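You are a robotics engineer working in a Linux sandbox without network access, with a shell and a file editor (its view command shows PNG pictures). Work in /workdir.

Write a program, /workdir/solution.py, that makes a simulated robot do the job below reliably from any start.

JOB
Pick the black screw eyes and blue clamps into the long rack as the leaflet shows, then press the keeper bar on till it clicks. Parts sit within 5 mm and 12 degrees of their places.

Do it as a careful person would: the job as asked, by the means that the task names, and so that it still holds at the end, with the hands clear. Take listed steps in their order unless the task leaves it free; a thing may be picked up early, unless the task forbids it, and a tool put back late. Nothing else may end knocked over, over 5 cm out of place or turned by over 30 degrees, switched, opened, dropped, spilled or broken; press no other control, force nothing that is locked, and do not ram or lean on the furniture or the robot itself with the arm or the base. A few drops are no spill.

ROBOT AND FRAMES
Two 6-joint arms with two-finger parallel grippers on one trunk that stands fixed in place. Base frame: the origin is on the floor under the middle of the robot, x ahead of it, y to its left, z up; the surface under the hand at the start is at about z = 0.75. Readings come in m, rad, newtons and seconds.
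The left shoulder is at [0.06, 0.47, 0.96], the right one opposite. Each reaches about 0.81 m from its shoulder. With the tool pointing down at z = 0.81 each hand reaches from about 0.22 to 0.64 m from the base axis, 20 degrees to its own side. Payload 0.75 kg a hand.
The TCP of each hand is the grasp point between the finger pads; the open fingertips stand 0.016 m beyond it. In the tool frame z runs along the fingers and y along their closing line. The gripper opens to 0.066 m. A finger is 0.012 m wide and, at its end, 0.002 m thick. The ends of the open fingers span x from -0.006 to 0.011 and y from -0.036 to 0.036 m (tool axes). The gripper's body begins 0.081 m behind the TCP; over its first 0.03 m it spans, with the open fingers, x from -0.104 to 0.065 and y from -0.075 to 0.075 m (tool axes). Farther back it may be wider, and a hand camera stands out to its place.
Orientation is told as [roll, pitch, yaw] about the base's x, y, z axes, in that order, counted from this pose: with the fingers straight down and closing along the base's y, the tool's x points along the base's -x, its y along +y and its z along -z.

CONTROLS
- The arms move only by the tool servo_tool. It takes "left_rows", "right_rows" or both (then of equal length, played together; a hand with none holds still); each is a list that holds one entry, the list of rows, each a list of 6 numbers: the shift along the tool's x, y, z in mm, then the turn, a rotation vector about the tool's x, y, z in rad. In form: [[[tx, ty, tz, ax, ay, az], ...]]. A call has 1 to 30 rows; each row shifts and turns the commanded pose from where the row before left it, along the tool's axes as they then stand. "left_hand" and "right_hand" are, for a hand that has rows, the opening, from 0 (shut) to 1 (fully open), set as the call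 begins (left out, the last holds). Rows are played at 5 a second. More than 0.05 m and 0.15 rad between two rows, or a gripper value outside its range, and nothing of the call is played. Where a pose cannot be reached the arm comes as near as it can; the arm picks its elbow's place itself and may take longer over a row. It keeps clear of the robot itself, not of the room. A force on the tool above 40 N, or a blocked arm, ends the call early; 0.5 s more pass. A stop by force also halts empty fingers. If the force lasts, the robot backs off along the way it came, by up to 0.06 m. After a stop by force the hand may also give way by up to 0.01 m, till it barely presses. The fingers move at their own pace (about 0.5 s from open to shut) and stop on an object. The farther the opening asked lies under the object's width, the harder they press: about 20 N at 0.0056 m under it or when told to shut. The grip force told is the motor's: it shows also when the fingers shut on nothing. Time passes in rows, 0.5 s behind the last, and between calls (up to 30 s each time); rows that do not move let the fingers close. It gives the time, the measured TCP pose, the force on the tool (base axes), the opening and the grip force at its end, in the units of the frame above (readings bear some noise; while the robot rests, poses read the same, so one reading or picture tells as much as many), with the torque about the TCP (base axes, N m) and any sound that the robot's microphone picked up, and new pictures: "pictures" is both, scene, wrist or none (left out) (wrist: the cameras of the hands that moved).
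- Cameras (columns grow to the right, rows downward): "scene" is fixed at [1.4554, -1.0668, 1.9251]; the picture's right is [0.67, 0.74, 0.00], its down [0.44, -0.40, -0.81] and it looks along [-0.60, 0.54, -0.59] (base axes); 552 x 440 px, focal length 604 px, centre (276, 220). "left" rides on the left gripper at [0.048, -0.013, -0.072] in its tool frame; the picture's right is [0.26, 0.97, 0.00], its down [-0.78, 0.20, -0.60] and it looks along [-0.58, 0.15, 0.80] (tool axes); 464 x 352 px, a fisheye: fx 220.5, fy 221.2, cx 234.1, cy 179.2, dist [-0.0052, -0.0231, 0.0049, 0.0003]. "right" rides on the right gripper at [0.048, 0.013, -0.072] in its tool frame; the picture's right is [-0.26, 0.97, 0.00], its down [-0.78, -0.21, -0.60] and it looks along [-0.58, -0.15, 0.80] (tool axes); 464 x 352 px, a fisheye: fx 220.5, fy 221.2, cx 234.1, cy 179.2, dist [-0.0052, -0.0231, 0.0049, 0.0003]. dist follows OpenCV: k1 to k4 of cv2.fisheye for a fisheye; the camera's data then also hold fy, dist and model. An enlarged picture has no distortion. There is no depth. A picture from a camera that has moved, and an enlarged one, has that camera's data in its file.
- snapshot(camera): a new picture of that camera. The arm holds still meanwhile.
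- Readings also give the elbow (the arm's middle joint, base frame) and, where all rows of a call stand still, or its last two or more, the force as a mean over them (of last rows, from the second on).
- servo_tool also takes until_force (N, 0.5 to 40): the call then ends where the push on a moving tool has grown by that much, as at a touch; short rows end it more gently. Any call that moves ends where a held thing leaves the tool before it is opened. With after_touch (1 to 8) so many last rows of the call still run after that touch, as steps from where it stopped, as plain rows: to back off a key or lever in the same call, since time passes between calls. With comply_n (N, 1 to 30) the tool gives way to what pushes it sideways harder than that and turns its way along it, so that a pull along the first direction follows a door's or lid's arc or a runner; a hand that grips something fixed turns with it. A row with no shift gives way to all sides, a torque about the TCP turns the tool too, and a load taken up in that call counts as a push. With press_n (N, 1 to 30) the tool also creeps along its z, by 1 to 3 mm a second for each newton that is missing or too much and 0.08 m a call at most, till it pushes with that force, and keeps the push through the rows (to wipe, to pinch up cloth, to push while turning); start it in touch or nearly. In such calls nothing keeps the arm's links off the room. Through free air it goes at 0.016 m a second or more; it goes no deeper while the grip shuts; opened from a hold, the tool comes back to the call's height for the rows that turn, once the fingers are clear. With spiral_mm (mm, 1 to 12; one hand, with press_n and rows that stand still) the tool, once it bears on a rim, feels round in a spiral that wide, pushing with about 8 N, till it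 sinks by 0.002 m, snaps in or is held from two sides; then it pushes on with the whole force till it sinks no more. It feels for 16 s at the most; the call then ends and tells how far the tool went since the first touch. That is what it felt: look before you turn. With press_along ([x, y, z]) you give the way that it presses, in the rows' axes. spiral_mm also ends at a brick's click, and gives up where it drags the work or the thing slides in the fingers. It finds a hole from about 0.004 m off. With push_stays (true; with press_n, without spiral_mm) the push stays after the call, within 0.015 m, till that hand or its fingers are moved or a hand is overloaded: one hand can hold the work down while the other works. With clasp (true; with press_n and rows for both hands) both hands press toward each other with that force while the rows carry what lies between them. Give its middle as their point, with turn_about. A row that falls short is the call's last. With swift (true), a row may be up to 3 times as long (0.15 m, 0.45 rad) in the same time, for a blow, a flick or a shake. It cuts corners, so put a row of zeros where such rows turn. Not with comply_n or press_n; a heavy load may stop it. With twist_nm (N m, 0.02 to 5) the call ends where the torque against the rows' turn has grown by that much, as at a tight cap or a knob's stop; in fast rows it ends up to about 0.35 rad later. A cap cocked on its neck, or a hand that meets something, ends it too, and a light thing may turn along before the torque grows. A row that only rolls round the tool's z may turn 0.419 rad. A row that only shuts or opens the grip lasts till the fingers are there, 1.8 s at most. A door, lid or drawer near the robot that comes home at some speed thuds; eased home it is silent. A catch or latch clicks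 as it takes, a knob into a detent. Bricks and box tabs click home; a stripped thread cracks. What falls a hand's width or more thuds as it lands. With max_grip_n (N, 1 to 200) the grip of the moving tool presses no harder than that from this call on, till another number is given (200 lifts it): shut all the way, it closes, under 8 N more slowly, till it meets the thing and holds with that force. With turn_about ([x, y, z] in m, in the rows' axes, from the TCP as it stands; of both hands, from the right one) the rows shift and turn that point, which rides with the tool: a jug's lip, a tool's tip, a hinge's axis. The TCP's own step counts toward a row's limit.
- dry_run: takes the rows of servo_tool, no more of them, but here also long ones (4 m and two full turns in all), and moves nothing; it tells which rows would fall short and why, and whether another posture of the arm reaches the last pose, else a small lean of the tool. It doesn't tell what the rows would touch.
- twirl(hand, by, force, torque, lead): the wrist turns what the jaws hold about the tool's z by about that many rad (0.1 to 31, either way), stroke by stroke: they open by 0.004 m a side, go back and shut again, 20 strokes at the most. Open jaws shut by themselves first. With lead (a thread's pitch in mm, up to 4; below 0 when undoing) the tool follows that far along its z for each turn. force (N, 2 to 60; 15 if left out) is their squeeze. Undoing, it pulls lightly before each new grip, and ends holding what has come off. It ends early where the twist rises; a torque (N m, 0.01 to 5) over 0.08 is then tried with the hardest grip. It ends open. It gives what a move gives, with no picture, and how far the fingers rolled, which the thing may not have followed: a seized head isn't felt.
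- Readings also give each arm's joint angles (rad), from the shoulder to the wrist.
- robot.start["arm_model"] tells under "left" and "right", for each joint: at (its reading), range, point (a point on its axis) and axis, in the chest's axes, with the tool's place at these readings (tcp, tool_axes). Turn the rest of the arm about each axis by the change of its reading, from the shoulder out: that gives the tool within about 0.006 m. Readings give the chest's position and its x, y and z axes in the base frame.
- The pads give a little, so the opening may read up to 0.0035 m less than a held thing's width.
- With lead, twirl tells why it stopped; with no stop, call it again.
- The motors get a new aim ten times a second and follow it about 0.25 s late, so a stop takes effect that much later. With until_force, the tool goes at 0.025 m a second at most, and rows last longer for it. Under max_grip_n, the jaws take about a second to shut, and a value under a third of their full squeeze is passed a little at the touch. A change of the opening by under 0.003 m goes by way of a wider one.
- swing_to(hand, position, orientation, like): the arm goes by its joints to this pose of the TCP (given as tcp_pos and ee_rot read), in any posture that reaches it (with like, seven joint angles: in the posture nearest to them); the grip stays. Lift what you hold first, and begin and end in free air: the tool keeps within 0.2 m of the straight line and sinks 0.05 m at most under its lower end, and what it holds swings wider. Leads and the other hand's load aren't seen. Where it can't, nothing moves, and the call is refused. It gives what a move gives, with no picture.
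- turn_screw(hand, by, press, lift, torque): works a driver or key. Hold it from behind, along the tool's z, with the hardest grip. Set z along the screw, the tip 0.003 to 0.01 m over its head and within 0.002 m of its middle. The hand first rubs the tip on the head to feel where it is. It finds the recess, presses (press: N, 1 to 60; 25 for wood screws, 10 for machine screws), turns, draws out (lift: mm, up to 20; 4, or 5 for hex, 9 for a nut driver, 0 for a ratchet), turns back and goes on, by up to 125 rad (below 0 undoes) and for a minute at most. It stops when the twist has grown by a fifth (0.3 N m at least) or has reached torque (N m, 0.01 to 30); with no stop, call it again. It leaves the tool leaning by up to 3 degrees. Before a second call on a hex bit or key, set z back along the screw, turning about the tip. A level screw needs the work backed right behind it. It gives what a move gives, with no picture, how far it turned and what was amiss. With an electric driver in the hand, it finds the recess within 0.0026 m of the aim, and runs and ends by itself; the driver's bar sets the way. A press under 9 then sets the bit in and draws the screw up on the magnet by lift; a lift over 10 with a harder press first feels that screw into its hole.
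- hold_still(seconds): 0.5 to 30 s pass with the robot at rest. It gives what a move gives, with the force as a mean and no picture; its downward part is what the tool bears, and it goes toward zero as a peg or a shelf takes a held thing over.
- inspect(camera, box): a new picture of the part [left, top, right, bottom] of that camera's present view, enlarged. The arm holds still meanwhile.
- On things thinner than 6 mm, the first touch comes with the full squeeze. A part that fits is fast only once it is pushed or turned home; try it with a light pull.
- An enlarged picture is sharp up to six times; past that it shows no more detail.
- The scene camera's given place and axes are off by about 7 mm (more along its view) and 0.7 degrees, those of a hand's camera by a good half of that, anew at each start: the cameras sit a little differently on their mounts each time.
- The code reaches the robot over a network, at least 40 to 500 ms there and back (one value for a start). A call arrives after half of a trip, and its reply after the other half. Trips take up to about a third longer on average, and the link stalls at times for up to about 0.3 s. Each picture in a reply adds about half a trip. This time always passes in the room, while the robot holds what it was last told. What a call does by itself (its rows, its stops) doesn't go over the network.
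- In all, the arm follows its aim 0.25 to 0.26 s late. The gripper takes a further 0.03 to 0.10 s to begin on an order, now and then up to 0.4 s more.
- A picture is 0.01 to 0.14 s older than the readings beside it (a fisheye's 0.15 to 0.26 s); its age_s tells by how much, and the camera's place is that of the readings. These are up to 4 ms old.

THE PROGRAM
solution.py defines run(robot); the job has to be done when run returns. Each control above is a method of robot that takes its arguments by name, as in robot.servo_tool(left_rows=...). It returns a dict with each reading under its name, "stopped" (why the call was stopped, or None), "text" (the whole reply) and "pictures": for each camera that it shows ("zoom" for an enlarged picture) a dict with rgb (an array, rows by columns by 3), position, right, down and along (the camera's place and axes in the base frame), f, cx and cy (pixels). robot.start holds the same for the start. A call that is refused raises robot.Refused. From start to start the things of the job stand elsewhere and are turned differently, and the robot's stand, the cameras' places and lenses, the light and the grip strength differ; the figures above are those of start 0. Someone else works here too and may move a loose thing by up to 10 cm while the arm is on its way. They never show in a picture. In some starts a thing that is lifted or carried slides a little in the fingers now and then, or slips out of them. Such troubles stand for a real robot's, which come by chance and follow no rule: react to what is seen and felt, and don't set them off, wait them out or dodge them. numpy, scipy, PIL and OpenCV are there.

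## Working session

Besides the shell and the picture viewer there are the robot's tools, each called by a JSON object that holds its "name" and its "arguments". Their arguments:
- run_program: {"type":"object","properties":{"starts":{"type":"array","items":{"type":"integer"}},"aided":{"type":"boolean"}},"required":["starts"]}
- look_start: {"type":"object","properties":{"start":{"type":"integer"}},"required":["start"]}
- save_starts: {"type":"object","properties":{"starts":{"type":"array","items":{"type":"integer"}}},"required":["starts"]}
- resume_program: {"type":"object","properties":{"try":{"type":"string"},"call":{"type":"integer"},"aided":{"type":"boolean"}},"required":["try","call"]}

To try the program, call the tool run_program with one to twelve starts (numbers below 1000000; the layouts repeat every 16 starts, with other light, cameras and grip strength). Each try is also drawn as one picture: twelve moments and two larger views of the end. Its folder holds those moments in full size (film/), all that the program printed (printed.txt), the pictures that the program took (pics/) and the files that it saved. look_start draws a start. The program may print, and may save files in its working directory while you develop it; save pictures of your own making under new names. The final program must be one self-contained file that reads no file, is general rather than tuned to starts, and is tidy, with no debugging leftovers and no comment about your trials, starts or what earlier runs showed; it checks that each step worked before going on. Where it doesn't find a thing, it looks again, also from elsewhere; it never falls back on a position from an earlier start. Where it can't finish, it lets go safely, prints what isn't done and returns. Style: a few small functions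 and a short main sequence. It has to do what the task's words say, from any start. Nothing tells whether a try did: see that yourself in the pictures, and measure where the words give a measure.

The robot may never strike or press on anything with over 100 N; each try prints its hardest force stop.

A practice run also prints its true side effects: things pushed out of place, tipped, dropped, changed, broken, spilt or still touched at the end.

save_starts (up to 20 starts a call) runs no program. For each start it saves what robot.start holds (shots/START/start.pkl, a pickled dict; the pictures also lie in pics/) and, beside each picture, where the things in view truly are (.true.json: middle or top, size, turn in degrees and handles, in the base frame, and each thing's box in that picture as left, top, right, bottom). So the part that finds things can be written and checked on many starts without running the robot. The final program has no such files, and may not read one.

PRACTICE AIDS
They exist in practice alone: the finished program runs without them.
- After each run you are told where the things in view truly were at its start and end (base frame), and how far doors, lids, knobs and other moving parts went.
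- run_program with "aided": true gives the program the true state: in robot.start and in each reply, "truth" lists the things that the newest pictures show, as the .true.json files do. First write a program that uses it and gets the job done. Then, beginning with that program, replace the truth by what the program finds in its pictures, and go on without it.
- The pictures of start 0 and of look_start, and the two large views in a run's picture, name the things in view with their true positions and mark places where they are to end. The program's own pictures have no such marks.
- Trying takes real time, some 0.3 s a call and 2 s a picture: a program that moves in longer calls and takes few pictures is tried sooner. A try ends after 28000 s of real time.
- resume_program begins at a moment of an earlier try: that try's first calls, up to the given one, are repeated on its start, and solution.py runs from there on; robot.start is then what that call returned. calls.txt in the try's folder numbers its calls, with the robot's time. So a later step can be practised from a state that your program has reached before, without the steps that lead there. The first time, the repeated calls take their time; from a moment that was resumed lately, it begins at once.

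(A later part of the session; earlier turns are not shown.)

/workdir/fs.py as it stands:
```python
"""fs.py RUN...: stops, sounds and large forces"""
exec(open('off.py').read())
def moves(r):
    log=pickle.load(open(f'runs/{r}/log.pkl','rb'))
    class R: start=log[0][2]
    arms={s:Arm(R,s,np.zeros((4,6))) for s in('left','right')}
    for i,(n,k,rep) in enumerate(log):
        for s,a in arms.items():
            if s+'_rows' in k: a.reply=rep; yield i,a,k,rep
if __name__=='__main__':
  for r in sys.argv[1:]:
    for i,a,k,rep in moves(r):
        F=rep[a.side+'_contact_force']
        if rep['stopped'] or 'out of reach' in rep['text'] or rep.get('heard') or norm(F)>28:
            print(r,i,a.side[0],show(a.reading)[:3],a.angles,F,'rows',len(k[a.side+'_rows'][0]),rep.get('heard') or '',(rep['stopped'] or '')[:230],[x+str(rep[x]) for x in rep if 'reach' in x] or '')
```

{"name": "run_program", "arguments": {"starts": [160,161,162,163,164,165,166,167,168,169,170,172]}}

```text
start 160: the program ran to its end; ended at 467 s after 303 calls; force stops 0; side effects: none; picture: runs/033_start160/film.png
truly, at the start (base frame, m): peg rack middle [0.377, 0.132, 0.789], turned -91.0 degrees; black screw eye middle [0.321, 0.417, 0.764], turned 160.0 degrees; black screw eye middle [0.235, 0.326, 0.764], turned 9.0 degrees; black screw eye middle [0.292, 0.032, 0.764], turned 91.0 degrees; blue spring clamp middle [0.262, -0.141, 0.767], turned 89.0 degrees; blue spring clamp middle [0.233, 0.138, 0.767], turned 0.0 degrees; blue spring clamp middle [0.408, -0.124, 0.767], turned -45.0 degrees; keeper bar middle [0.412, 0.051, 0.775], turned -91.0 degrees; clamp lever middle [0.397, -0.135, 0.767], turned to -0.0 degrees (shut 0.0, open 27.0); clamp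 tray middle [0.512, 0.36, 0.766], turned -90.0 degrees; clamp lever middle [0.278, -0.14, 0.767], turned to -0.0 degrees (shut 0.0, open 27.0); test pad middle [0.329, 0.133, 0.755], turned -91.0 degrees; clamp lever middle [0.234, 0.122, 0.767], turned to -0.0 degrees (shut 0.0, open 27.0); eye tray middle [0.512, 0.515, 0.766], turned -90.0 degrees; spring clamp middle [0.647, -0.009, 0.796], turned 60.0 degrees; screw eye middle [0.646, -0.116, 0.793], turned -74.0 degrees
truly, at the end (base frame, m): peg rack middle [0.373, 0.133, 0.789], turned -91.0 degrees; black screw eye middle [0.376, 0.268, 0.778], turned 178.0 degrees; black screw eye middle [0.376, 0.174, 0.778], turned 178.0 degrees; black screw eye middle [0.376, 0.221, 0.778], turned 178.0 degrees; blue spring clamp middle [0.354, 0.066, 0.773], turned -2.0 degrees; blue spring clamp middle [0.356, 0.121, 0.773], turned -1.0 degrees; blue spring clamp middle [0.353, 0.011, 0.773], turned -1.0 degrees; keeper bar middle [0.401, 0.22, 0.815], turned 89.0 degrees; rack leaflet middle [0.323, -0.424, 0.883], turned -86.0 degrees
truly, parts that move: clamp lever turns from 0 (shut) to 27 (open) degrees: -0 at the start, -0 to -0 on the way, -0 at the end; clamp lever turns from 0 (shut) to 27 (open) degrees: -0 at the start, -0 to -0 on the way, -0 at the end; clamp lever turns from 0 (shut) to 27 (open) degrees: -0 at the start, -0 to -0 on the way, -0 at the end; clamp lever turns from 0 (shut) to 27 (open) degrees: -0 at the start, -0 to -0 on the way, -0 at the end; clamp lever turns from 0 (shut) to 27 (open) degrees: -0 at the start, -0 to -0 on the way, -0 at the end; clamp lever turns from 0 (shut) to 27 (open) degrees: -0 at the start, -0 to -0 on the way, -0 at the end; clamp lever turns from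 0 (shut) to 27 (open) degrees: -0 at the start, -0 to -0 on the way, -0 at the end; clamp lever turns from 0 (shut) to 27 (open) degrees: -0 at the start, -0 to -0 on the way, -0 at the end
The rack is filled and the keeper bar is on.

start 161: the program ran to its end; ended at 707 s after 381 calls; force stops 0; side effects: none; picture: runs/033_start161/film.png
truly, at the start (base frame, m): peg rack middle [0.481, 0.014, 0.789], turned -91.0 degrees; black screw eye middle [0.484, 0.326, 0.759], turned -94.0 degrees; black screw eye middle [0.403, 0.321, 0.76], turned 107.0 degrees; black screw eye middle [0.398, 0.155, 0.764], turned 91.0 degrees; blue spring clamp middle [0.32, -0.165, 0.767], turned 142.0 degrees; blue spring clamp middle [0.35, 0.003, 0.767], turned 72.0 degrees; blue spring clamp middle [0.444, -0.214, 0.767], turned -67.0 degrees; keeper bar middle [0.515, -0.067, 0.775], turned -91.0 degrees; clamp lever middle [0.329, -0.152, 0.767], turned to -0.0 degrees (shut 0.0, open 27.0); clamp lever middle [0.43, -0.221, 0.767], turned to -0.0 degrees (shut 0.0, open 27.0); clamp lever middle [0.365, -0.001, 0.767], turned to -0.0 degrees (shut 0.0, open 27.0); test pad middle [0.433, 0.015, 0.755], turned -91.0 degrees; clamp tray middle [0.612, 0.26, 0.766], turned -90.0 degrees; rack leaflet middle [0.441, -0.535, 0.883], turned -88.0 degrees
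truly, at the end (base frame, m): peg rack middle [0.478, 0.015, 0.789], turned -91.0 degrees; black screw eye middle [0.481, 0.151, 0.778], turned 180.0 degrees; black screw eye middle [0.481, 0.103, 0.778], turned 178.0 degrees; black screw eye middle [0.481, 0.056, 0.778], turned 178.0 degrees; blue spring clamp middle [0.46, -0.053, 0.773], turned 0.0 degrees; blue spring clamp middle [0.46, -0.106, 0.773], turned -1.0 degrees; blue spring clamp middle [0.459, -0.001, 0.773], turned -1.0 degrees; keeper bar middle [0.505, 0.102, 0.815], turned -90.0 degrees; rack leaflet middle [0.441, -0.535, 0.883], turned -88.0 degrees
truly, parts that move: clamp lever turns from 0 (shut) to 27 (open) degrees: -0 at the start, -0 to -0 on the way, -0 at the end; clamp lever turns from 0 (shut) to 27 (open) degrees: -0 at the start, -0 to -0 on the way, -0 at the end; clamp lever turns from 0 (shut) to 27 (open) degrees: -0 at the start, -0 to -0 on the way, -0 at the end; clamp lever turns from 0 (shut) to 27 (open) degrees: -0 at the start, -0 to -0 on the way, -0 at the end; clamp lever turns from 0 (shut) to 27 (open) degrees: -0 at the start, -0 to -0 on the way, -0 at the end; clamp lever turns from 0 (shut) to 27 (open) degrees: -0 at the start, -0 to -0 on the way, -0 at the end; clamp lever turns from 0 (shut) to 27 (open) degrees: -0 at the start, -0 to -0 on the way, -0 at the end; clamp lever turns from 0 (shut) to 27 (open) degrees: -0 at the start, -0 to -0 on the way, -0 at the end
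The rack is filled and the keeper bar is on.

start 162: the program ran to its end; ended at 1272 s after 698 calls; force stops 0; side effects: none; picture: runs/033_start162/film.png
truly, at the start (base frame, m): peg rack middle [0.488, 0.03, 0.789], turned -90.0 degrees; black screw eye middle [0.496, 0.362, 0.753], turned -5.0 degrees; black screw eye middle [0.333, 0.153, 0.766], turned -24.0 degrees; black screw eye middle [0.375, -0.237, 0.764], turned 16.0 degrees; blue spring clamp middle [0.474, -0.24, 0.767], turned -102.0 degrees; blue spring clamp middle [0.32, -0.058, 0.764], turned -150.0 degrees; blue spring clamp middle [0.533, -0.224, 0.767], turned 67.0 degrees; keeper bar middle [0.525, -0.05, 0.775], turned -90.0 degrees; clamp lever middle [0.459, -0.238, 0.767], turned to -0.0 degrees (shut 0.0, open 27.0); clamp lever middle [0.312, -0.044, 0.762], turned to -0.0 degrees (shut 0.0, open 27.0); test pad middle [0.44, 0.03, 0.755], turned -90.0 degrees; clamp lever middle [0.548, -0.23, 0.767], turned to -0.0 degrees (shut 0.0, open 27.0); rack leaflet middle [0.45, -0.512, 0.883], turned -92.0 degrees; clamp tray middle [0.612, 0.26, 0.766], turned -90.0 degrees; screw eye middle [0.746, -0.216, 0.793], turned -74.0 degrees; spring clamp middle [0.747, -0.109, 0.796], turned 60.0 degrees
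truly, at the end (base frame, m): peg rack middle [0.487, 0.031, 0.789], turned -89.0 degrees; black screw eye middle [0.488, 0.119, 0.778], turned 179.0 degrees; black screw eye middle [0.488, 0.071, 0.778], turned -179.0 degrees; black screw eye middle [0.486, 0.166, 0.778], turned 179.0 degrees; blue spring clamp middle [0.472, -0.037, 0.773], turned 1.0 degrees; blue spring clamp middle [0.469, 0.017, 0.773], turned 0.0 degrees; blue spring clamp middle [0.47, -0.107, 0.773], turned 1.0 degrees; keeper bar middle [0.512, 0.119, 0.815], turned -89.0 degrees; rack leaflet middle [0.45, -0.512, 0.883], turned -92.0 degrees
truly, parts that move: clamp lever turns from 0 (shut) to 27 (open) degrees: -0 at the start, -0 to -0 on the way, -0 at the end; clamp lever turns from 0 (shut) to 27 (open) degrees: -0 at the start, -0 to -0 on the way, -0 at the end; clamp lever turns from 0 (shut) to 27 (open) degrees: -0 at the start, -0 to -0 on the way, -0 at the end; clamp lever turns from 0 (shut) to 27 (open) degrees: -0 at the start, -0 to -0 on the way, -0 at the end; clamp lever turns from 0 (shut) to 27 (open) degrees: -0 at the start, -0 to -0 on the way, -0 at the end; clamp lever turns from 0 (shut) to 27 (open) degrees: -0 at the start, -0 to -0 on the way, -0 at the end; clamp lever turns from 0 (shut) to 27 (open) degrees: -0 at the start, -0 to -0 on the way, -0 at the end; clamp lever turns from 0 (shut) to 27 (open) degrees: -0 at the start, -0 to -0 on the way, -0 at the end
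Setback: the right arm was stopped: stopped in row 10 (right hand): the held thing left the tool; the commanded pose is now the measured one.
Setback: no loose blue clamp is in sight.
Setback: no loose blue clamp is in sight.
Setback: no loose blue clamp is in sight.
Setback: no loose blue clamp is in sight.
Setback: no loose blue clamp is in sight.
The rack is filled and the keeper bar is on.

start 163: the program ran to its end; ended at 551 s after 346 calls; force stops 0; side effects: none; picture: runs/033_start163/film.png
truly, at the start (base frame, m): peg rack middle [0.388, 0.13, 0.789], turned -90.0 degrees; black screw eye middle [0.327, 0.477, 0.753], turned 49.0 degrees; black screw eye middle [0.3, 0.339, 0.764], turned -174.0 degrees; black screw eye middle [0.229, 0.017, 0.764], turned 51.0 degrees; blue spring clamp middle [0.236, 0.168, 0.767], turned 169.0 degrees; blue spring clamp middle [0.207, 0.109, 0.752], turned 73.0 degrees; blue spring clamp middle [0.313, -0.106, 0.767], turned 30.0 degrees; keeper bar middle [0.425, 0.05, 0.775], turned -90.0 degrees; clamp lever middle [0.322, -0.119, 0.767], turned to -0.0 degrees (shut 0.0, open 27.0); test pad middle [0.34, 0.13, 0.755], turned -90.0 degrees; clamp lever middle [0.209, 0.114, 0.767], turned to -0.0 degrees (shut 0.0, open 27.0); clamp lever middle [0.238, 0.183, 0.767], turned to -0.0 degrees (shut 0.0, open 27.0); clamp tray middle [0.512, 0.36, 0.766], turned -90.0 degrees; spring clamp middle [0.647, -0.009, 0.796], turned 60.0 degrees; eye tray middle [0.512, 0.515, 0.766], turned -90.0 degrees; screw eye middle [0.646, -0.116, 0.793], turned -74.0 degrees
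truly, at the end (base frame, m): peg rack middle [0.386, 0.13, 0.789], turned -90.0 degrees; black screw eye middle [0.389, 0.265, 0.778], turned 179.0 degrees; black screw eye middle [0.387, 0.219, 0.778], turned 179.0 degrees; black screw eye middle [0.391, 0.171, 0.778], turned -179.0 degrees; blue spring clamp middle [0.37, 0.118, 0.773], turned 0.0 degrees; blue spring clamp middle [0.37, 0.008, 0.773], turned 0.0 degrees; blue spring clamp middle [0.368, 0.061, 0.773], turned 0.0 degrees; keeper bar middle [0.412, 0.218, 0.815], turned -90.0 degrees; rack leaflet middle [0.332, -0.433, 0.883], turned -95.0 degrees
truly, parts that move: clamp lever turns from 0 (shut) to 27 (open) degrees: -0 at the start, -0 to -0 on the way, -0 at the end; clamp lever turns from 0 (shut) to 27 (open) degrees: -0 at the start, -0 to -0 on the way, -0 at the end; clamp lever turns from 0 (shut) to 27 (open) degrees: -0 at the start, -0 to -0 on the way, -0 at the end; clamp lever turns from 0 (shut) to 27 (open) degrees: -0 at the start, -0 to -0 on the way, -0 at the end; clamp lever turns from 0 (shut) to 27 (open) degrees: -0 at the start, -0 to -0 on the way, -0 at the end; clamp lever turns from 0 (shut) to 27 (open) degrees: -0 at the start, -0 to -0 on the way, -0 at the end; clamp lever turns from 0 (shut) to 27 (open) degrees: -0 at the start, -0 to -0 on the way, -0 at the end; clamp lever turns from 0 (shut) to 27 (open) degrees: -0 at the start, -0 to -0 on the way, -0 at the end
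The rack is filled and the keeper bar is on.

start 164: the program ran to its end; ended at 690 s after 362 calls; force stops 0; side effects: none; picture: runs/033_start164/film.png
truly, at the start (base frame, m): peg rack middle [0.438, 0.08, 0.789], turned -90.0 degrees; black screw eye middle [0.26, 0.114, 0.753], turned -86.0 degrees; black screw eye middle [0.306, 0.209, 0.764], turned 31.0 degrees; black screw eye middle [0.283, -0.1, 0.764], turned 74.0 degrees; blue spring clamp middle [0.519, -0.114, 0.756], turned -101.0 degrees; blue spring clamp middle [0.334, 0.283, 0.767], turned -162.0 degrees; blue spring clamp middle [0.295, -0.188, 0.767], turned 47.0 degrees; keeper bar middle [0.474, 0.0, 0.775], turned -90.0 degrees; clamp lever middle [0.308, -0.198, 0.767], turned to -0.0 degrees (shut 0.0, open 27.0); clamp lever middle [0.329, 0.298, 0.767], turned to -0.0 degrees (shut 0.0, open 27.0); clamp lever middle [0.505, -0.113, 0.763], turned to -0.0 degrees (shut 0.0, open 27.0); test pad middle [0.39, 0.08, 0.755], turned -90.0 degrees; clamp tray middle [0.562, 0.31, 0.766], turned -90.0 degrees; rack leaflet middle [0.372, -0.46, 0.883], turned -85.0 degrees; eye tray middle [0.562, 0.465, 0.766], turned -90.0 degrees; screw eye middle [0.696, -0.167, 0.793], turned -75.0 degrees
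truly, at the end (base frame, m): peg rack middle [0.435, 0.081, 0.789], turned -89.0 degrees; black screw eye middle [0.435, 0.122, 0.778], turned -180.0 degrees; black screw eye middle [0.434, 0.216, 0.778], turned 180.0 degrees; black screw eye middle [0.437, 0.168, 0.778], turned 180.0 degrees; blue spring clamp middle [0.421, 0.013, 0.773], turned 1.0 degrees; blue spring clamp middle [0.418, 0.067, 0.773], turned -2.0 degrees; blue spring clamp middle [0.419, -0.04, 0.773], turned 2.0 degrees; keeper bar middle [0.46, 0.169, 0.815], turned -89.0 degrees; rack leaflet middle [0.372, -0.46, 0.883], turned -85.0 degrees
truly, parts that move: clamp lever turns from 0 (shut) to 27 (open) degrees: -0 at the start, -0 to -0 on the way, -0 at the end; clamp lever turns from 0 (shut) to 27 (open) degrees: -0 at the start, -0 to -0 on the way, -0 at the end; clamp lever turns from 0 (shut) to 27 (open) degrees: -0 at the start, -0 to -0 on the way, -0 at the end; clamp lever turns from 0 (shut) to 27 (open) degrees: -0 at the start, -0 to -0 on the way, -0 at the end; clamp lever turns from 0 (shut) to 27 (open) degrees: -0 at the start, -0 to -0 on the way, -0 at the end; clamp lever turns from 0 (shut) to 27 (open) degrees: -0 at the start, -0 to -0 on the way, -0 at the end; clamp lever turns from 0 (shut) to 27 (open) degrees: -0 at the start, -0 to -0 on the way, -0 at the end; clamp lever turns from 0 (shut) to 27 (open) degrees: -0 at the start, -0 to -0 on the way, -0 at the end
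The rack is filled and the keeper bar is on.

start 165: the program ran to its end; ended at 561 s after 310 calls; force stops 0; side effects: none; picture: runs/033_start165/film.png
truly, at the start (base frame, m): peg rack middle [0.427, 0.17, 0.789], turned -88.0 degrees; black screw eye middle [0.31, 0.431, 0.764], turned 106.0 degrees; black screw eye middle [0.301, 0.307, 0.764], turned -67.0 degrees; black screw eye middle [0.282, 0.059, 0.764], turned -47.0 degrees; blue spring clamp middle [0.412, -0.031, 0.767], turned 22.0 degrees; blue spring clamp middle [0.292, -0.043, 0.767], turned 5.0 degrees; blue spring clamp middle [0.343, -0.098, 0.767], turned 150.0 degrees; keeper bar middle [0.465, 0.091, 0.775], turned -88.0 degrees; clamp lever middle [0.35, -0.083, 0.767], turned to -0.0 degrees (shut 0.0, open 27.0); clamp lever middle [0.294, -0.059, 0.767], turned to -0.0 degrees (shut 0.0, open 27.0); clamp lever middle [0.418, -0.045, 0.767], turned to -0.0 degrees (shut 0.0, open 27.0); test pad middle [0.379, 0.169, 0.755], turned -88.0 degrees; screw eye middle [0.696, -0.067, 0.793], turned -75.0 degrees; rack leaflet middle [0.373, -0.385, 0.883], turned -91.0 degrees; spring clamp middle [0.697, 0.04, 0.796], turned 60.0 degrees; clamp tray middle [0.562, 0.41, 0.766], turned -90.0 degrees
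truly, at the end (base frame, m): peg rack middle [0.425, 0.171, 0.789], turned -88.0 degrees; black screw eye middle [0.422, 0.306, 0.778], turned -179.0 degrees; black screw eye middle [0.424, 0.259, 0.778], turned -179.0 degrees; black screw eye middle [0.425, 0.213, 0.778], turned -179.0 degrees; blue spring clamp middle [0.408, 0.157, 0.773], turned 1.0 degrees; blue spring clamp middle [0.41, 0.104, 0.773], turned 2.0 degrees; blue spring clamp middle [0.412, 0.05, 0.773], turned 2.0 degrees; keeper bar middle [0.448, 0.26, 0.815], turned -88.0 degrees; rack leaflet middle [0.373, -0.385, 0.883], turned -91.0 degrees
truly, parts that move: clamp lever turns from 0 (shut) to 27 (open) degrees: -0 at the start, -0 to -0 on the way, -0 at the end; clamp lever turns from 0 (shut) to 27 (open) degrees: -0 at the start, -0 to -0 on the way, -0 at the end; clamp lever turns from 0 (shut) to 27 (open) degrees: -0 at the start, -0 to -0 on the way, -0 at the end; clamp lever turns from 0 (shut) to 27 (open) degrees: -0 at the start, -0 to -0 on the way, -0 at the end; clamp lever turns from 0 (shut) to 27 (open) degrees: -0 at the start, -0 to -0 on the way, -0 at the end; clamp lever turns from 0 (shut) to 27 (open) degrees: -0 at the start, -0 to -0 on the way, -0 at the end; clamp lever turns from 0 (shut) to 27 (open) degrees: -0 at the start, -0 to -0 on the way, -0 at the end; clamp lever turns from 0 (shut) to 27 (open) degrees: -0 at the start, -0 to -0 on the way, -0 at the end
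The rack is filled and the keeper bar is on.

start 166: the program ran to its end; ended at 824 s after 390 calls; force stops 0; side effects: none; picture: runs/033_start166/film.png
truly, at the start (base frame, m): peg rack middle [0.488, 0.03, 0.789], turned -90.0 degrees; black screw eye middle [0.481, 0.258, 0.764], turned -15.0 degrees; black screw eye middle [0.33, 0.217, 0.764], turned 22.0 degrees; black screw eye middle [0.333, -0.092, 0.765], turned 27.0 degrees; blue spring clamp middle [0.35, 0.011, 0.767], turned 15.0 degrees; blue spring clamp middle [0.44, 0.39, 0.756], turned 41.0 degrees; blue spring clamp middle [0.513, -0.22, 0.767], turned 119.0 degrees; keeper bar middle [0.524, -0.05, 0.775], turned -90.0 degrees; clamp lever middle [0.355, -0.004, 0.767], turned to -0.0 degrees (shut 0.0, open 27.0); test pad middle [0.44, 0.03, 0.755], turned -90.0 degrees; clamp lever middle [0.526, -0.211, 0.767], turned to -0.0 degrees (shut 0.0, open 27.0); clamp lever middle [0.451, 0.379, 0.756], turned to -0.0 degrees (shut 0.0, open 27.0); clamp tray middle [0.612, 0.26, 0.766], turned -90.0 degrees; rack leaflet middle [0.446, -0.495, 0.883], turned -92.0 degrees
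truly, at the end (base frame, m): peg rack middle [0.486, 0.031, 0.789], turned -90.0 degrees; black screw eye middle [0.488, 0.165, 0.778], turned 179.0 degrees; black screw eye middle [0.488, 0.118, 0.778], turned 180.0 degrees; black screw eye middle [0.489, 0.07, 0.778], turned -180.0 degrees; blue spring clamp middle [0.468, -0.038, 0.773], turned 1.0 degrees; blue spring clamp middle [0.47, -0.091, 0.773], turned 1.0 degrees; keeper bar middle [0.512, 0.119, 0.815], turned -90.0 degrees; rack leaflet middle [0.446, -0.495, 0.883], turned -92.0 degrees
truly, parts that move: clamp lever turns from 0 (shut) to 27 (open) degrees: -0 at the start, -0 to -0 on the way, -0 at the end; clamp lever turns from 0 (shut) to 27 (open) degrees: -0 at the start, -0 to -0 on the way, -0 at the end; clamp lever turns from 0 (shut) to 27 (open) degrees: -0 at the start, -0 to -0 on the way, -0 at the end; clamp lever turns from 0 (shut) to 27 (open) degrees: -0 at the start, -0 to -0 on the way, -0 at the end; clamp lever turns from 0 (shut) to 27 (open) degrees: -0 at the start, -0 to -0 on the way, -0 at the end; clamp lever turns from 0 (shut) to 27 (open) degrees: -0 at the start, -0 to -0 on the way, -0 at the end; clamp lever turns from 0 (shut) to 27 (open) degrees: -0 at the start, -0 to -0 on the way, -0 at the end; clamp lever turns from 0 (shut) to 27 (open) degrees: -0 at the start, -0 to -0 on the way, -0 at the end
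The rack is filled and the keeper bar is on.

start 167: the program ran to its end; ended at 777 s after 471 calls; force stops 0; side effects: none; picture: runs/033_start167/film.png
truly, at the start (base frame, m): peg rack middle [0.448, -0.074, 0.789], turned -87.0 degrees; black screw eye middle [0.384, 0.273, 0.759], turned 155.0 degrees; black screw eye middle [0.295, 0.161, 0.764], turned -100.0 degrees; black screw eye middle [0.332, -0.089, 0.764], turned 75.0 degrees; blue spring clamp middle [0.342, -0.289, 0.767], turned -79.0 degrees; blue spring clamp middle [0.268, 0.047, 0.768], turned -96.0 degrees; blue spring clamp middle [0.275, -0.138, 0.764], turned -79.0 degrees; keeper bar middle [0.523, -0.133, 0.758], turned -93.0 degrees; clamp lever middle [0.327, -0.293, 0.767], turned to -0.0 degrees (shut 0.0, open 27.0); clamp lever middle [0.269, 0.05, 0.752], turned to -0.0 degrees (shut 0.0, open 27.0); clamp lever middle [0.262, -0.14, 0.756], turned to -0.0 degrees (shut 0.0, open 27.0); test pad middle [0.39, -0.02, 0.755], turned -90.0 degrees; rack leaflet middle [0.399, -0.563, 0.883], turned -92.0 degrees; screw eye middle [0.696, -0.267, 0.793], turned -74.0 degrees; spring clamp middle [0.697, -0.16, 0.796], turned 60.0 degrees; clamp lever middle [0.712, -0.167, 0.796], turned to -0.0 degrees (shut 0.0, open 27.0)
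truly, at the end (base frame, m): peg rack middle [0.446, -0.075, 0.789], turned -88.0 degrees; black screw eye middle [0.443, 0.061, 0.778], turned -179.0 degrees; black screw eye middle [0.444, 0.014, 0.778], turned -179.0 degrees; black screw eye middle [0.445, -0.035, 0.778], turned -178.0 degrees; blue spring clamp middle [0.435, -0.197, 0.773], turned 4.0 degrees; blue spring clamp middle [0.434, -0.142, 0.773], turned 2.0 degrees; blue spring clamp middle [0.429, -0.09, 0.773], turned 3.0 degrees; keeper bar middle [0.469, 0.014, 0.815], turned 92.0 degrees; rack leaflet middle [0.399, -0.563, 0.883], turned -92.0 degrees; clamp lever middle [0.437, -0.213, 0.773], turned to -0.0 degrees (shut 0.0, open 27.0); clamp lever middle [0.435, -0.158, 0.773], turned to -0.0 degrees (shut 0.0, open 27.0)
truly, parts that move: clamp lever turns from 0 (shut) to 27 (open) degrees: -0 at the start, -0 to -0 on the way, -0 at the end; clamp lever turns from 0 (shut) to 27 (open) degrees: -0 at the start, -0 to -0 on the way, -0 at the end; clamp lever turns from 0 (shut) to 27 (open) degrees: -0 at the start, -0 to -0 on the way, -0 at the end; clamp lever turns from 0 (shut) to 27 (open) degrees: -0 at the start, -0 to -0 on the way, -0 at the end; clamp lever turns from 0 (shut) to 27 (open) degrees: -0 at the start, -0 to -0 on the way, -0 at the end; clamp lever turns from 0 (shut) to 27 (open) degrees: -0 at the start, -0 to -0 on the way, -0 at the end; clamp lever turns from 0 (shut) to 27 (open) degrees: -0 at the start, -0 to -0 on the way, -0 at the end; clamp lever turns from 0 (shut) to 27 (open) degrees: -0 at the start, -0 to -0 on the way, -0 at the end
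Setback: the fingers do not get past a keeper bar.
The rack is filled and the keeper bar is on.

start 168: the program ran to its end; ended at 865 s after 522 calls; force stops 1, the hardest at 46 N; side effects: none; picture: runs/033_start168/film.png
truly, at the start (base frame, m): peg rack middle [0.438, 0.18, 0.789], turned -90.0 degrees; black screw eye middle [0.441, 0.449, 0.764], turned 52.0 degrees; black screw eye middle [0.309, 0.409, 0.764], turned -98.0 degrees; black screw eye middle [0.464, -0.095, 0.764], turned 170.0 degrees; blue spring clamp middle [0.31, 0.039, 0.767], turned -176.0 degrees; blue spring clamp middle [0.307, 0.193, 0.767], turned 34.0 degrees; blue spring clamp middle [0.358, -0.077, 0.767], turned -1.0 degrees; keeper bar middle [0.475, 0.1, 0.775], turned -90.0 degrees; clamp lever middle [0.308, 0.054, 0.767], turned to -0.0 degrees (shut 0.0, open 27.0); clamp lever middle [0.358, -0.093, 0.767], turned to -0.0 degrees (shut 0.0, open 27.0); clamp lever middle [0.316, 0.18, 0.767], turned to -0.0 degrees (shut 0.0, open 27.0); test pad middle [0.39, 0.18, 0.755], turned -90.0 degrees; clamp tray middle [0.562, 0.41, 0.766], turned -90.0 degrees; eye tray middle [0.562, 0.565, 0.766], turned -90.0 degrees; rack leaflet middle [0.381, -0.387, 0.883], turned -92.0 degrees; spring clamp middle [0.697, 0.041, 0.796], turned 60.0 degrees
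truly, at the end (base frame, m): peg rack middle [0.435, 0.18, 0.789], turned -90.0 degrees; black screw eye middle [0.439, 0.268, 0.778], turned 179.0 degrees; black screw eye middle [0.438, 0.222, 0.778], turned 179.0 degrees; black screw eye middle [0.438, 0.315, 0.778], turned 178.0 degrees; blue spring clamp middle [0.418, 0.112, 0.773], turned -1.0 degrees; blue spring clamp middle [0.418, 0.166, 0.773], turned -1.0 degrees; blue spring clamp middle [0.419, 0.058, 0.773], turned 0.0 degrees; keeper bar middle [0.462, 0.268, 0.815], turned -90.0 degrees; rack leaflet middle [0.358, -0.35, 0.883], turned -100.0 degrees
truly, parts that move: clamp lever turns from 0 (shut) to 27 (open) degrees: -0 at the start, -0 to -0 on the way, -0 at the end; clamp lever turns from 0 (shut) to 27 (open) degrees: -0 at the start, -0 to -0 on the way, -0 at the end; clamp lever turns from 0 (shut) to 27 (open) degrees: -0 at the start, -0 to -0 on the way, -0 at the end; clamp lever turns from 0 (shut) to 27 (open) degrees: -0 at the start, -0 to -0 on the way, -0 at the end; clamp lever turns from 0 (shut) to 27 (open) degrees: -0 at the start, -0 to -0 on the way, -0 at the end; clamp lever turns from 0 (shut) to 27 (open) degrees: -0 at the start, -0 to -0 on the way, -0 at the end; clamp lever turns from 0 (shut) to 27 (open) degrees: -0 at the start, -0 to -0 on the way, -0 at the end; clamp lever turns from 0 (shut) to 27 (open) degrees: -0 at the start, -0 to -0 on the way, -0 at the end
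Setback: the right arm was stopped: stopped in row 4 (right hand): the force on the tool passed its limit at 46 N (the readings are from after the stop); the commanded pose is now the measured one.
Setback: the black screw eye is not in the fingers.
Setback: a keeper bar is no longer where it was.
The rack is filled and the keeper bar is on.

start 169: the program ran to its end; ended at 603 s after 318 calls; force stops 0; side effects: none; picture: runs/033_start169/film.png
truly, at the start (base frame, m): peg rack middle [0.438, 0.13, 0.789], turned -90.0 degrees; black screw eye middle [0.332, 0.256, 0.764], turned 141.0 degrees; black screw eye middle [0.377, 0.474, 0.753], turned 6.0 degrees; black screw eye middle [0.307, 0.086, 0.764], turned -47.0 degrees; blue spring clamp middle [0.417, -0.12, 0.767], turned -171.0 degrees; blue spring clamp middle [0.329, -0.092, 0.767], turned -90.0 degrees; blue spring clamp middle [0.487, -0.086, 0.767], turned -28.0 degrees; keeper bar middle [0.475, 0.05, 0.775], turned -90.0 degrees; clamp lever middle [0.313, -0.093, 0.767], turned to -0.0 degrees (shut 0.0, open 27.0); clamp lever middle [0.414, -0.105, 0.767], turned to -0.0 degrees (shut 0.0, open 27.0); clamp lever middle [0.481, -0.101, 0.767], turned to -0.0 degrees (shut 0.0, open 27.0); test pad middle [0.39, 0.13, 0.755], turned -90.0 degrees; clamp tray middle [0.562, 0.36, 0.766], turned -90.0 degrees; rack leaflet middle [0.4, -0.419, 0.883], turned -94.0 degrees; screw eye middle [0.696, -0.116, 0.793], turned -74.0 degrees; spring clamp middle [0.697, -0.009, 0.796], turned 60.0 degrees
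truly, at the end (base frame, m): peg rack middle [0.435, 0.131, 0.789], turned -89.0 degrees; black screw eye middle [0.434, 0.22, 0.778], turned -180.0 degrees; black screw eye middle [0.434, 0.267, 0.778], turned -180.0 degrees; black screw eye middle [0.437, 0.173, 0.778], turned -180.0 degrees; blue spring clamp middle [0.418, 0.063, 0.773], turned 1.0 degrees; blue spring clamp middle [0.42, 0.01, 0.773], turned 1.0 degrees; blue spring clamp middle [0.417, 0.119, 0.773], turned 1.0 degrees; keeper bar middle [0.459, 0.219, 0.815], turned 91.0 degrees; rack leaflet middle [0.4, -0.419, 0.883], turned -94.0 degrees
truly, parts that move: clamp lever turns from 0 (shut) to 27 (open) degrees: -0 at the start, -0 to -0 on the way, -0 at the end; clamp lever turns from 0 (shut) to 27 (open) degrees: -0 at the start, -0 to -0 on the way, -0 at the end; clamp lever turns from 0 (shut) to 27 (open) degrees: -0 at the start, -0 to -0 on the way, -0 at the end; clamp lever turns from 0 (shut) to 27 (open) degrees: -0 at the start, -0 to -0 on the way, -0 at the end; clamp lever turns from 0 (shut) to 27 (open) degrees: -0 at the start, -0 to -0 on the way, -0 at the end; clamp lever turns from 0 (shut) to 27 (open) degrees: -0 at the start, -0 to -0 on the way, -0 at the end; clamp lever turns from 0 (shut) to 27 (open) degrees: -0 at the start, -0 to -0 on the way, -0 at the end; clamp lever turns from 0 (shut) to 27 (open) degrees: -0 at the start, -0 to -0 on the way, -0 at the end
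The rack is filled and the keeper bar is on.

start 170: the program ran to its end; ended at 657 s after 330 calls; force stops 0; side effects: none; picture: runs/033_start170/film.png
truly, at the start (base frame, m): peg rack middle [0.388, 0.08, 0.789], turned -90.0 degrees; black screw eye middle [0.381, 0.308, 0.764], turned -15.0 degrees; black screw eye middle [0.297, 0.29, 0.764], turned 99.0 degrees; black screw eye middle [0.21, -0.09, 0.753], turned 81.0 degrees; blue spring clamp middle [0.225, 0.036, 0.756], turned -82.0 degrees; blue spring clamp middle [0.264, 0.146, 0.767], turned -89.0 degrees; blue spring clamp middle [0.296, 0.06, 0.767], turned -105.0 degrees; keeper bar middle [0.425, 0.0, 0.775], turned -90.0 degrees; clamp lever middle [0.281, 0.064, 0.767], turned to -0.0 degrees (shut 0.0, open 27.0); test pad middle [0.34, 0.08, 0.755], turned -90.0 degrees; clamp lever middle [0.209, 0.033, 0.756], turned to -0.0 degrees (shut 0.0, open 27.0); clamp lever middle [0.249, 0.145, 0.767], turned to -0.0 degrees (shut 0.0, open 27.0); clamp tray middle [0.512, 0.31, 0.766], turned -90.0 degrees; eye tray middle [0.512, 0.465, 0.766], turned -90.0 degrees; spring clamp middle [0.647, -0.06, 0.796], turned 60.0 degrees; clamp lever middle [0.662, -0.067, 0.796], turned to -0.0 degrees (shut 0.0, open 27.0)
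truly, at the end (base frame, m): peg rack middle [0.388, 0.08, 0.789], turned -89.0 degrees; black screw eye middle [0.387, 0.215, 0.778], turned 180.0 degrees; black screw eye middle [0.389, 0.168, 0.778], turned -180.0 degrees; black screw eye middle [0.389, 0.121, 0.778], turned 180.0 degrees; blue spring clamp middle [0.371, 0.013, 0.773], turned 1.0 degrees; blue spring clamp middle [0.37, 0.067, 0.773], turned 0.0 degrees; blue spring clamp middle [0.373, -0.04, 0.773], turned 1.0 degrees; keeper bar middle [0.413, 0.168, 0.815], turned -89.0 degrees; rack leaflet middle [0.328, -0.478, 0.883], turned -90.0 degrees
truly, parts that move: clamp lever turns from 0 (shut) to 27 (open) degrees: -0 at the start, -0 to -0 on the way, -0 at the end; clamp lever turns from 0 (shut) to 27 (open) degrees: -0 at the start, -0 to -0 on the way, -0 at the end; clamp lever turns from 0 (shut) to 27 (open) degrees: -0 at the start, -0 to -0 on the way, -0 at the end; clamp lever turns from 0 (shut) to 27 (open) degrees: -0 at the start, -0 to -0 on the way, -0 at the end; clamp lever turns from 0 (shut) to 27 (open) degrees: -0 at the start, -0 to -0 on the way, -0 at the end; clamp lever turns from 0 (shut) to 27 (open) degrees: -0 at the start, -0 to -0 on the way, -0 at the end; clamp lever turns from 0 (shut) to 27 (open) degrees: -0 at the start, -0 to -0 on the way, -0 at the end; clamp lever turns from 0 (shut) to 27 (open) degrees: -0 at the start, -0 to -0 on the way, -0 at the end
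The rack is filled and the keeper bar is on.

start 172: the program ran to its end; ended at 620 s after 372 calls; force stops 0; side effects: none; picture: runs/033_start172/film.png
truly, at the start (base frame, m): peg rack middle [0.538, 0.13, 0.789], turned -90.0 degrees; black screw eye middle [0.414, 0.116, 0.764], turned -21.0 degrees; black screw eye middle [0.391, 0.301, 0.764], turned -98.0 degrees; black screw eye middle [0.488, -0.146, 0.764], turned -176.0 degrees; blue spring clamp middle [0.366, -0.098, 0.752], turned 103.0 degrees; blue spring clamp middle [0.395, 0.394, 0.767], turned 7.0 degrees; blue spring clamp middle [0.513, -0.085, 0.767], turned -100.0 degrees; keeper bar middle [0.575, 0.05, 0.775], turned -90.0 degrees; clamp lever middle [0.365, -0.093, 0.767], turned to -0.0 degrees (shut 0.0, open 27.0); clamp lever middle [0.498, -0.083, 0.767], turned to -0.0 degrees (shut 0.0, open 27.0); test pad middle [0.49, 0.13, 0.755], turned -90.0 degrees; clamp lever middle [0.398, 0.379, 0.767], turned to -0.0 degrees (shut 0.0, open 27.0); rack leaflet middle [0.497, -0.423, 0.883], turned -99.0 degrees
truly, at the end (base frame, m): peg rack middle [0.539, 0.13, 0.789], turned -90.0 degrees; black screw eye middle [0.54, 0.171, 0.778], turned 179.0 degrees; black screw eye middle [0.539, 0.217, 0.778], turned 179.0 degrees; black screw eye middle [0.541, 0.264, 0.778], turned 179.0 degrees; blue spring clamp middle [0.525, 0.007, 0.773], turned 0.0 degrees; blue spring clamp middle [0.521, 0.118, 0.773], turned 0.0 degrees; blue spring clamp middle [0.521, 0.062, 0.773], turned 0.0 degrees; keeper bar middle [0.565, 0.218, 0.815], turned -90.0 degrees; rack leaflet middle [0.497, -0.423, 0.883], turned -99.0 degrees
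truly, parts that move: clamp lever turns from 0 (shut) to 27 (open) degrees: -0 at the start, -0 to -0 on the way, -0 at the end; clamp lever turns from 0 (shut) to 27 (open) degrees: -0 at the start, -0 to -0 on the way, -0 at the end; clamp lever turns from 0 (shut) to 27 (open) degrees: -0 at the start, -0 to -0 on the way, -0 at the end; clamp lever turns from 0 (shut) to 27 (open) degrees: -0 at the start, -0 to -0 on the way, -0 at the end; clamp lever turns from 0 (shut) to 27 (open) degrees: -0 at the start, -0 to -0 on the way, -0 at the end; clamp lever turns from 0 (shut) to 27 (open) degrees: -0 at the start, -0 to -0 on the way, -0 at the end; clamp lever turns from 0 (shut) to 27 (open) degrees: -0 at the start, -0 to -0 on the way, -0 at the end; clamp lever turns from 0 (shut) to 27 (open) degrees: -0 at the start, -0 to -0 on the way, -0 at the end
The rack is filled and the keeper bar is on.
```

```bash
cd /workdir && grep -n -B10 -A2 'PRINT Setback' runs/033_start168/out.txt | grep -v 'transfer FAILED' | cut -c1-170;  grep find_furn runs/033_start168/out.txt | cut -c1-100; cat mv.py
```

```text
69-[126]   settle True x1 z851 [-0.1  1.  -0.3] 
70-[131]   settle True x5 z803 [-0.8  0.6  0.5] 
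71-[133]   check_hold w4.7 grip<-35.7 0.3 -3.0|-2.8 -0.1 0.0> plain n74/76 s0.80/0.82 rack True n162 s0.79 
72-[133]   misfit 2.60 0.0 <0.8 -0.1 2.9|0.3 -0.2 -0.3> 
73-[133]  let_go L
74-[140]   identify eye [444.4 268.5 780.6] ok <460.0 268.2 777.5|-1.9 0.0 0.0> plain n181/190 s0.72/0.76 
75-[140]  examine L seated=True <27.6 87.2 10.5|-1.7 0.0 0.0> 
76-[140] transfer eye<482.6 -96.5 763.3|-10.1 -0.0 0.0>
77-[144]   examine FAILED the right arm was stopped: stopped in row 4 (right hand): the force on the tool passed its limit at 46 N (the readings are from after the stop);
79:[144] PRINT Setback: the right arm was stopped: stopped in row 4 (right hand): the force on the tool passed its limit at 46 N (the readings are from after the stop); t
80-[144] free_hands
81-[150]  learn L 15 True n516 s0.84 [-0.  -7.9  0. ]
--
100-[184]  examine R seated=False <50.7 -279.0 -4.9|-8.5 -0.0 0.0> 
101-[184]  plan_with plan 17.9 L grip<-35.0 0.3 0.9|6.4 -19.0 -19.1> to<303.1 -41.5 763.9|-120.0 0.0 0.0> 
102-[184]  plan_with plan 13.9 R grip<6.5 11.2 -0.2|-30.0 -30.0 -0.0> to<303.1 -41.5 763.9|-120.0 0.0 0.0> 
103-[184]  pick R eye<482.5 -96.5 762.1|-8.5 -0.0 0.0>
104-[189]   settle True x2 z794 [0.8 0.2 1.3] 
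105-[194]   settle True x4 z787 [-1.  -0.2 -0.8] 
106-[196]   settle False x2 z774 [-2.1  5.9  1.6] 
107-[198]    check_hold FAILED the black screw eye is not in the fingers
108-[198]   pick FAILED the black screw eye is not in the fingers
110:[198] PRINT Setback: the black screw eye is not in the fingers.
111-[198] free_hands
112-[200]  let_go R
--
244-[430]  identify clamp [412.7 105.5 772.7] ok <414.9 106.0 772.4|-0.8 0.0 -0.0> plain n132/146 s0.88/0.88 
245-[430] examine L seated=True <-16.7 -76.6 5.4|-0.6 0.0 -0.0> 
246-[434]  identify clamp [412.9  51.6 772.9] ok <415.3 52.1 772.7|-0.2 0.0 0.0> plain n122/139 s0.96/0.99 
247-[434] examine L seated=True <-16.2 -130.4 5.7|-0.0 0.0 0.0> 
248-[438]  identify eye [444.3 317.1 777.4] ok <459.0 316.4 777.0|-2.2 0.1 0.0> plain n181/191 s0.72/0.76 
249-[438] examine L seated=True <27.0 134.3 10.0|-2.0 0.1 0.0> 
250-[438] transfer bar<469.4 101.7 773.3|90.2 0.0 0.0>
251-[442]   identify bar [469.4 101.7 774.9] NO <468.1 102.6 774.3|-90.2 0.0 -0.0> plain n85/84 s0.98/0.98 
252-[442]   examine FAILED a keeper bar is no longer where it was
254:[442] PRINT Setback: a keeper bar is no longer where it was.
255-[442] free_hands
256-[447] find_rack <432.3 183.9 767.0|-0.1 0.0 0.0>n326 s0.61 
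[21] find_furniture leaflet<380.4 -385.1 752.0|-2.1 0.0 0.0> pad<390.1 177.5 740.0|0.2 0.0 0.0> foam
[79]  find_furniture leaflet<375.6 -383.8 752.0|-1.9 0.0 0.0> pad<385.5 181.2 740.0|-0.0 0.0 0.0> fo
[176]  find_furniture leaflet<352.2 -347.3 752.0|-9.8 0.0 0.0> pad<385.4 181.1 740.0|-0.0 0.0 0.0> f
[236]  find_furniture leaflet<352.6 -345.5 752.0|-9.7 0.0 0.0> pad<385.3 180.9 740.0|-0.1 0.0 0.0> f
[467]  find_furniture leaflet<352.7 -346.2 752.0|-9.8 0.0 0.0> pad<385.2 181.9 740.0|0.1 0.0 0.0> fo
"""mv.py RUN from to"""
import sys; A=sys.argv; __name__='x'; exec(open('fs.py').read())
for i,a,k,rep in moves(A[1]):
    if int(A[2])<=i<=int(A[3]): print(i,a.side[0],show(a.reading@DOWN),a.angles,rep[a.side+'_contact_force'],'w%.1f'%a.width,'rows',len(k[a.side+'_rows'][0]),rep.get('heard') or '','STOP' if rep['stopped'] else '')
```

```bash
cd /workdir && grep -n -m1 -B10 'PRINT Setback' runs/033_start162/out.txt | cut -c1-150; awk '/PRINT Setback/{f=1} f' runs/033_start162/out.txt | grep -E 'identify clamp|Setback|transfer|plan' | cut -c1-150 | head -50
```

```text
147-[253]  plan_with plan 10.0 R grip<20.0 0.0 -1.0|180.0 0.0 -0.0> to<370.4 -213.3 767.1|0.0 0.0 0.0> cpu2
148-[253]  pick R clamp<542.3 -232.5 766.7|66.4 0.0 -0.0>
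149-[255]   settle True x1 z805 [-0.4 -1.   0.1] 
150-[257]   settle True x1 z797 [ 1.1 -0.4  1.5] 
151-[259]   settle False x2 z782 [0.5 0.9 1.6] 
152-[262]   check_hold w10.3 grip<21.2 0.4 -1.2|180.0 0.0 -0.0> plain n58/61 s0.94/0.92 rack False n18 s0.90 
153-[262]  plan_with plan 4.0 R grip<20.0 0.0 -1.0|180.0 0.0 -0.0> to<370.4 -213.3 767.1|0.0 0.0 0.0> 
154-[262]  set_down R <370.4 -213.3 767.1|0.0 0.0 0.0>
155-[263]   set_down FAILED the right arm was stopped: stopped in row 10 (right hand): the held thing left the tool; the commanded pose is now the mea
156-[263]  transfer FAILED the right arm was stopped: stopped in row 10 (right hand): the held thing left the tool; the commanded pose is now the meas
157:[263] PRINT Setback: the right arm was stopped: stopped in row 10 (right hand): the held thing left the tool; the commanded pose is now the measur
[263] PRINT Setback: the right arm was stopped: stopped in row 10 (right hand): the held thing left the tool; the commanded pose is now the measured o
[290]  identify clamp [495.7  11.1 764. ] ok <473.0 6.4 770.9|-1.2 -0.0 -0.0> plain n72/78 s0.72/0.82 
[297] identify clamp [ 469.6 -102.7  773. ] NO <449.1 -73.4 770.4|179.9 0.0 0.0> plain n18/18 s0.31/0.31 
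[297] PRINT Setback: no loose blue clamp is in sight.
[305]  identify clamp [461.6 -30.2 764. ] ok <475.3 -50.7 770.5|0.0 -0.0 0.0> plain n85/85 s0.89/0.87 
[306]  identify clamp [497.6 -57.5 764. ] ok <475.3 -51.0 770.1|0.1 -0.0 0.0> plain n86/85 s0.89/0.88 
[307]  identify clamp [495.9  -2.7 764. ] ok <473.4 3.3 770.5|-1.3 -0.0 0.0> plain n72/76 s0.75/0.78 
[332] identify clamp [ 469.1 -102.2  773. ] NO <449.6 -73.7 769.5|179.8 0.0 0.0> plain n21/32 s0.34/0.36 
[332] PRINT Setback: no loose blue clamp is in sight.
[367]  identify clamp [497.4 -52.1 764. ] ok <474.9 -49.7 769.3|0.1 -0.0 0.0> plain n66/68 s0.87/0.87 
[389] identify clamp [ 467.9 -102.4  773. ] NO <447.6 -73.4 770.6|179.7 0.0 0.0> plain n18/19 s0.30/0.34 
[389] PRINT Setback: no loose blue clamp is in sight.
[438]  identify clamp [ 314.  -186.7  764. ] NO <299.6 -173.5 763.7|-44.3 0.0 -0.0> plain n24/22 s0.79/0.79 
[443] identify clamp [ 468.8 -101.4  773. ] NO <448.5 -72.4 770.6|179.8 0.0 0.0> plain n18/30 s0.31/0.33 
[443] PRINT Setback: no loose blue clamp is in sight.
[493]  identify clamp [463.1 -12.1 764. ] ok <474.1 4.3 775.9|-0.8 -0.0 -0.0> plain n85/85 s0.87/0.88 
[499] identify clamp [ 471.5 -101.7  773. ] NO <450.8 -72.2 770.3|-179.8 0.0 0.0> plain n21/19 s0.35/0.34 
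[499] PRINT Setback: no loose blue clamp is in sight.
[536]  identify clamp [ 290.9 -166.8  764. ] ok <301.7 -173.5 755.9|-45.3 0.0 -0.0> plain n64/67 s0.96/0.96 
[550]  identify clamp [462.4 -12.2 764. ] ok <472.1 3.4 776.2|-1.2 -0.0 -0.0> plain n89/91 s0.90/0.93 
[550] transfer clamp<301.7 -173.5 755.9|-45.3 0.0 -0.0>
[554]   identify clamp [ 300.2 -172.   755.9] ok <299.0 -175.5 757.0|-45.9 0.0 -0.0> plain n136/142 s0.97/0.90 
[554]  plan_with plan 13.7 L grip<-17.5 12.7 2.0|-7.8 -18.7 -21.2> to<369.3 -125.2 767.1|-60.0 0.0 0.0> cpu2
[554]  plan_with plan 0.0 R grip<-17.4 13.0 0.3|-14.9 0.0 -0.0> to<471.8 -101.9 773.0|-0.5 0.0 0.0> 
[564]  plan_with plan 0.0 R grip<-17.4 13.0 0.3|-14.9 0.0 -0.0> to<471.8 -101.9 773.0|-0.5 0.0 0.0> 
[580]   identify clamp [ 468.6 -102.5  773.6] ok <472.6 -101.8 773.9|-0.3 0.0 0.0> plain n136/141 s0.94/0.95 
[586]  identify clamp [472.3   5.5 773. ] ok <474.6 5.4 772.8|-1.0 0.0 0.0> plain n118/118 s0.98/0.99 
[598]  identify clamp [474.4 -47.3 772.3] ok <476.4 -48.6 772.4|0.4 0.0 0.0> plain n137/137 s0.93/0.94 
[607]  identify clamp [ 470.2 -101.6  773.9] ok <472.2 -101.9 773.3|-0.2 0.0 0.0> plain n134/141 s0.94/0.96 
[607] transfer bar<528.0 -53.9 773.5|-90.2 -0.0 -0.0>
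[613]  plan_with plan 13.4 L grip<-54.0 1.5 -1.1|-5.7 -19.2 17.0> to<368.2 -63.4 769.0|-90.0 0.0 0.0> 
[613]  plan_with plan 6.6 R grip<8.0 0.6 -3.1|1.2 9.9 7.1> to<368.2 -63.4 769.0|90.0 0.0 0.0> 
[619]  plan_with plan 6.6 R grip<-8.0 -0.6 -3.1|-178.8 9.9 7.1> to<368.2 -63.4 769.0|90.0 0.0 0.0> 
[627]  plan_with plan 5.2 R grip<-8.0 -0.6 -3.1|-178.8 9.9 7.1> to<368.2 -63.4 769.0|90.0 0.0 0.0> 
[644]  identify clamp [472.5   5.8 772.8] ok <474.6 5.7 772.7|-0.8 0.0 0.0> plain n124/124 s0.98/0.98 
[656]  identify clamp [474.6 -48.4 772.4] ok <476.7 -48.1 772.8|0.6 0.0 0.0> plain n140/136 s0.94/0.93 
[665]  identify clamp [ 471.1 -101.4  773.3] ok <473.7 -101.5 773.1|-0.3 0.0 0.0> plain n138/140 s0.94/0.95 
[665] transfer bar<366.5 -63.6 768.7|90.1 0.0 0.0>
[669]  plan_with plan 0.9 L grip<8.0 0.0 -3.1|0.0 10.0 -0.0> to<517.9 115.5 815.0|89.9 0.0 0.0> 
[669]  plan_with plan 4.0 R grip<-8.0 0.0 -4.0|180.0 0.0 -0.0> to<368.2 -3.4 769.0|90.0 0.0 0.0> 
[675]  plan_with plan 0.9 L grip<8.0 0.0 -3.1|0.0 10.0 -0.0> to<518.4 115.7 815.0|89.7 0.0 0.0> 
[683]  plan_with plan 0.3 L grip<8.0 0.0 -3.1|0.0 10.0 -0.0> to<518.4 115.7 815.0|89.7 0.0 0.0> 
```

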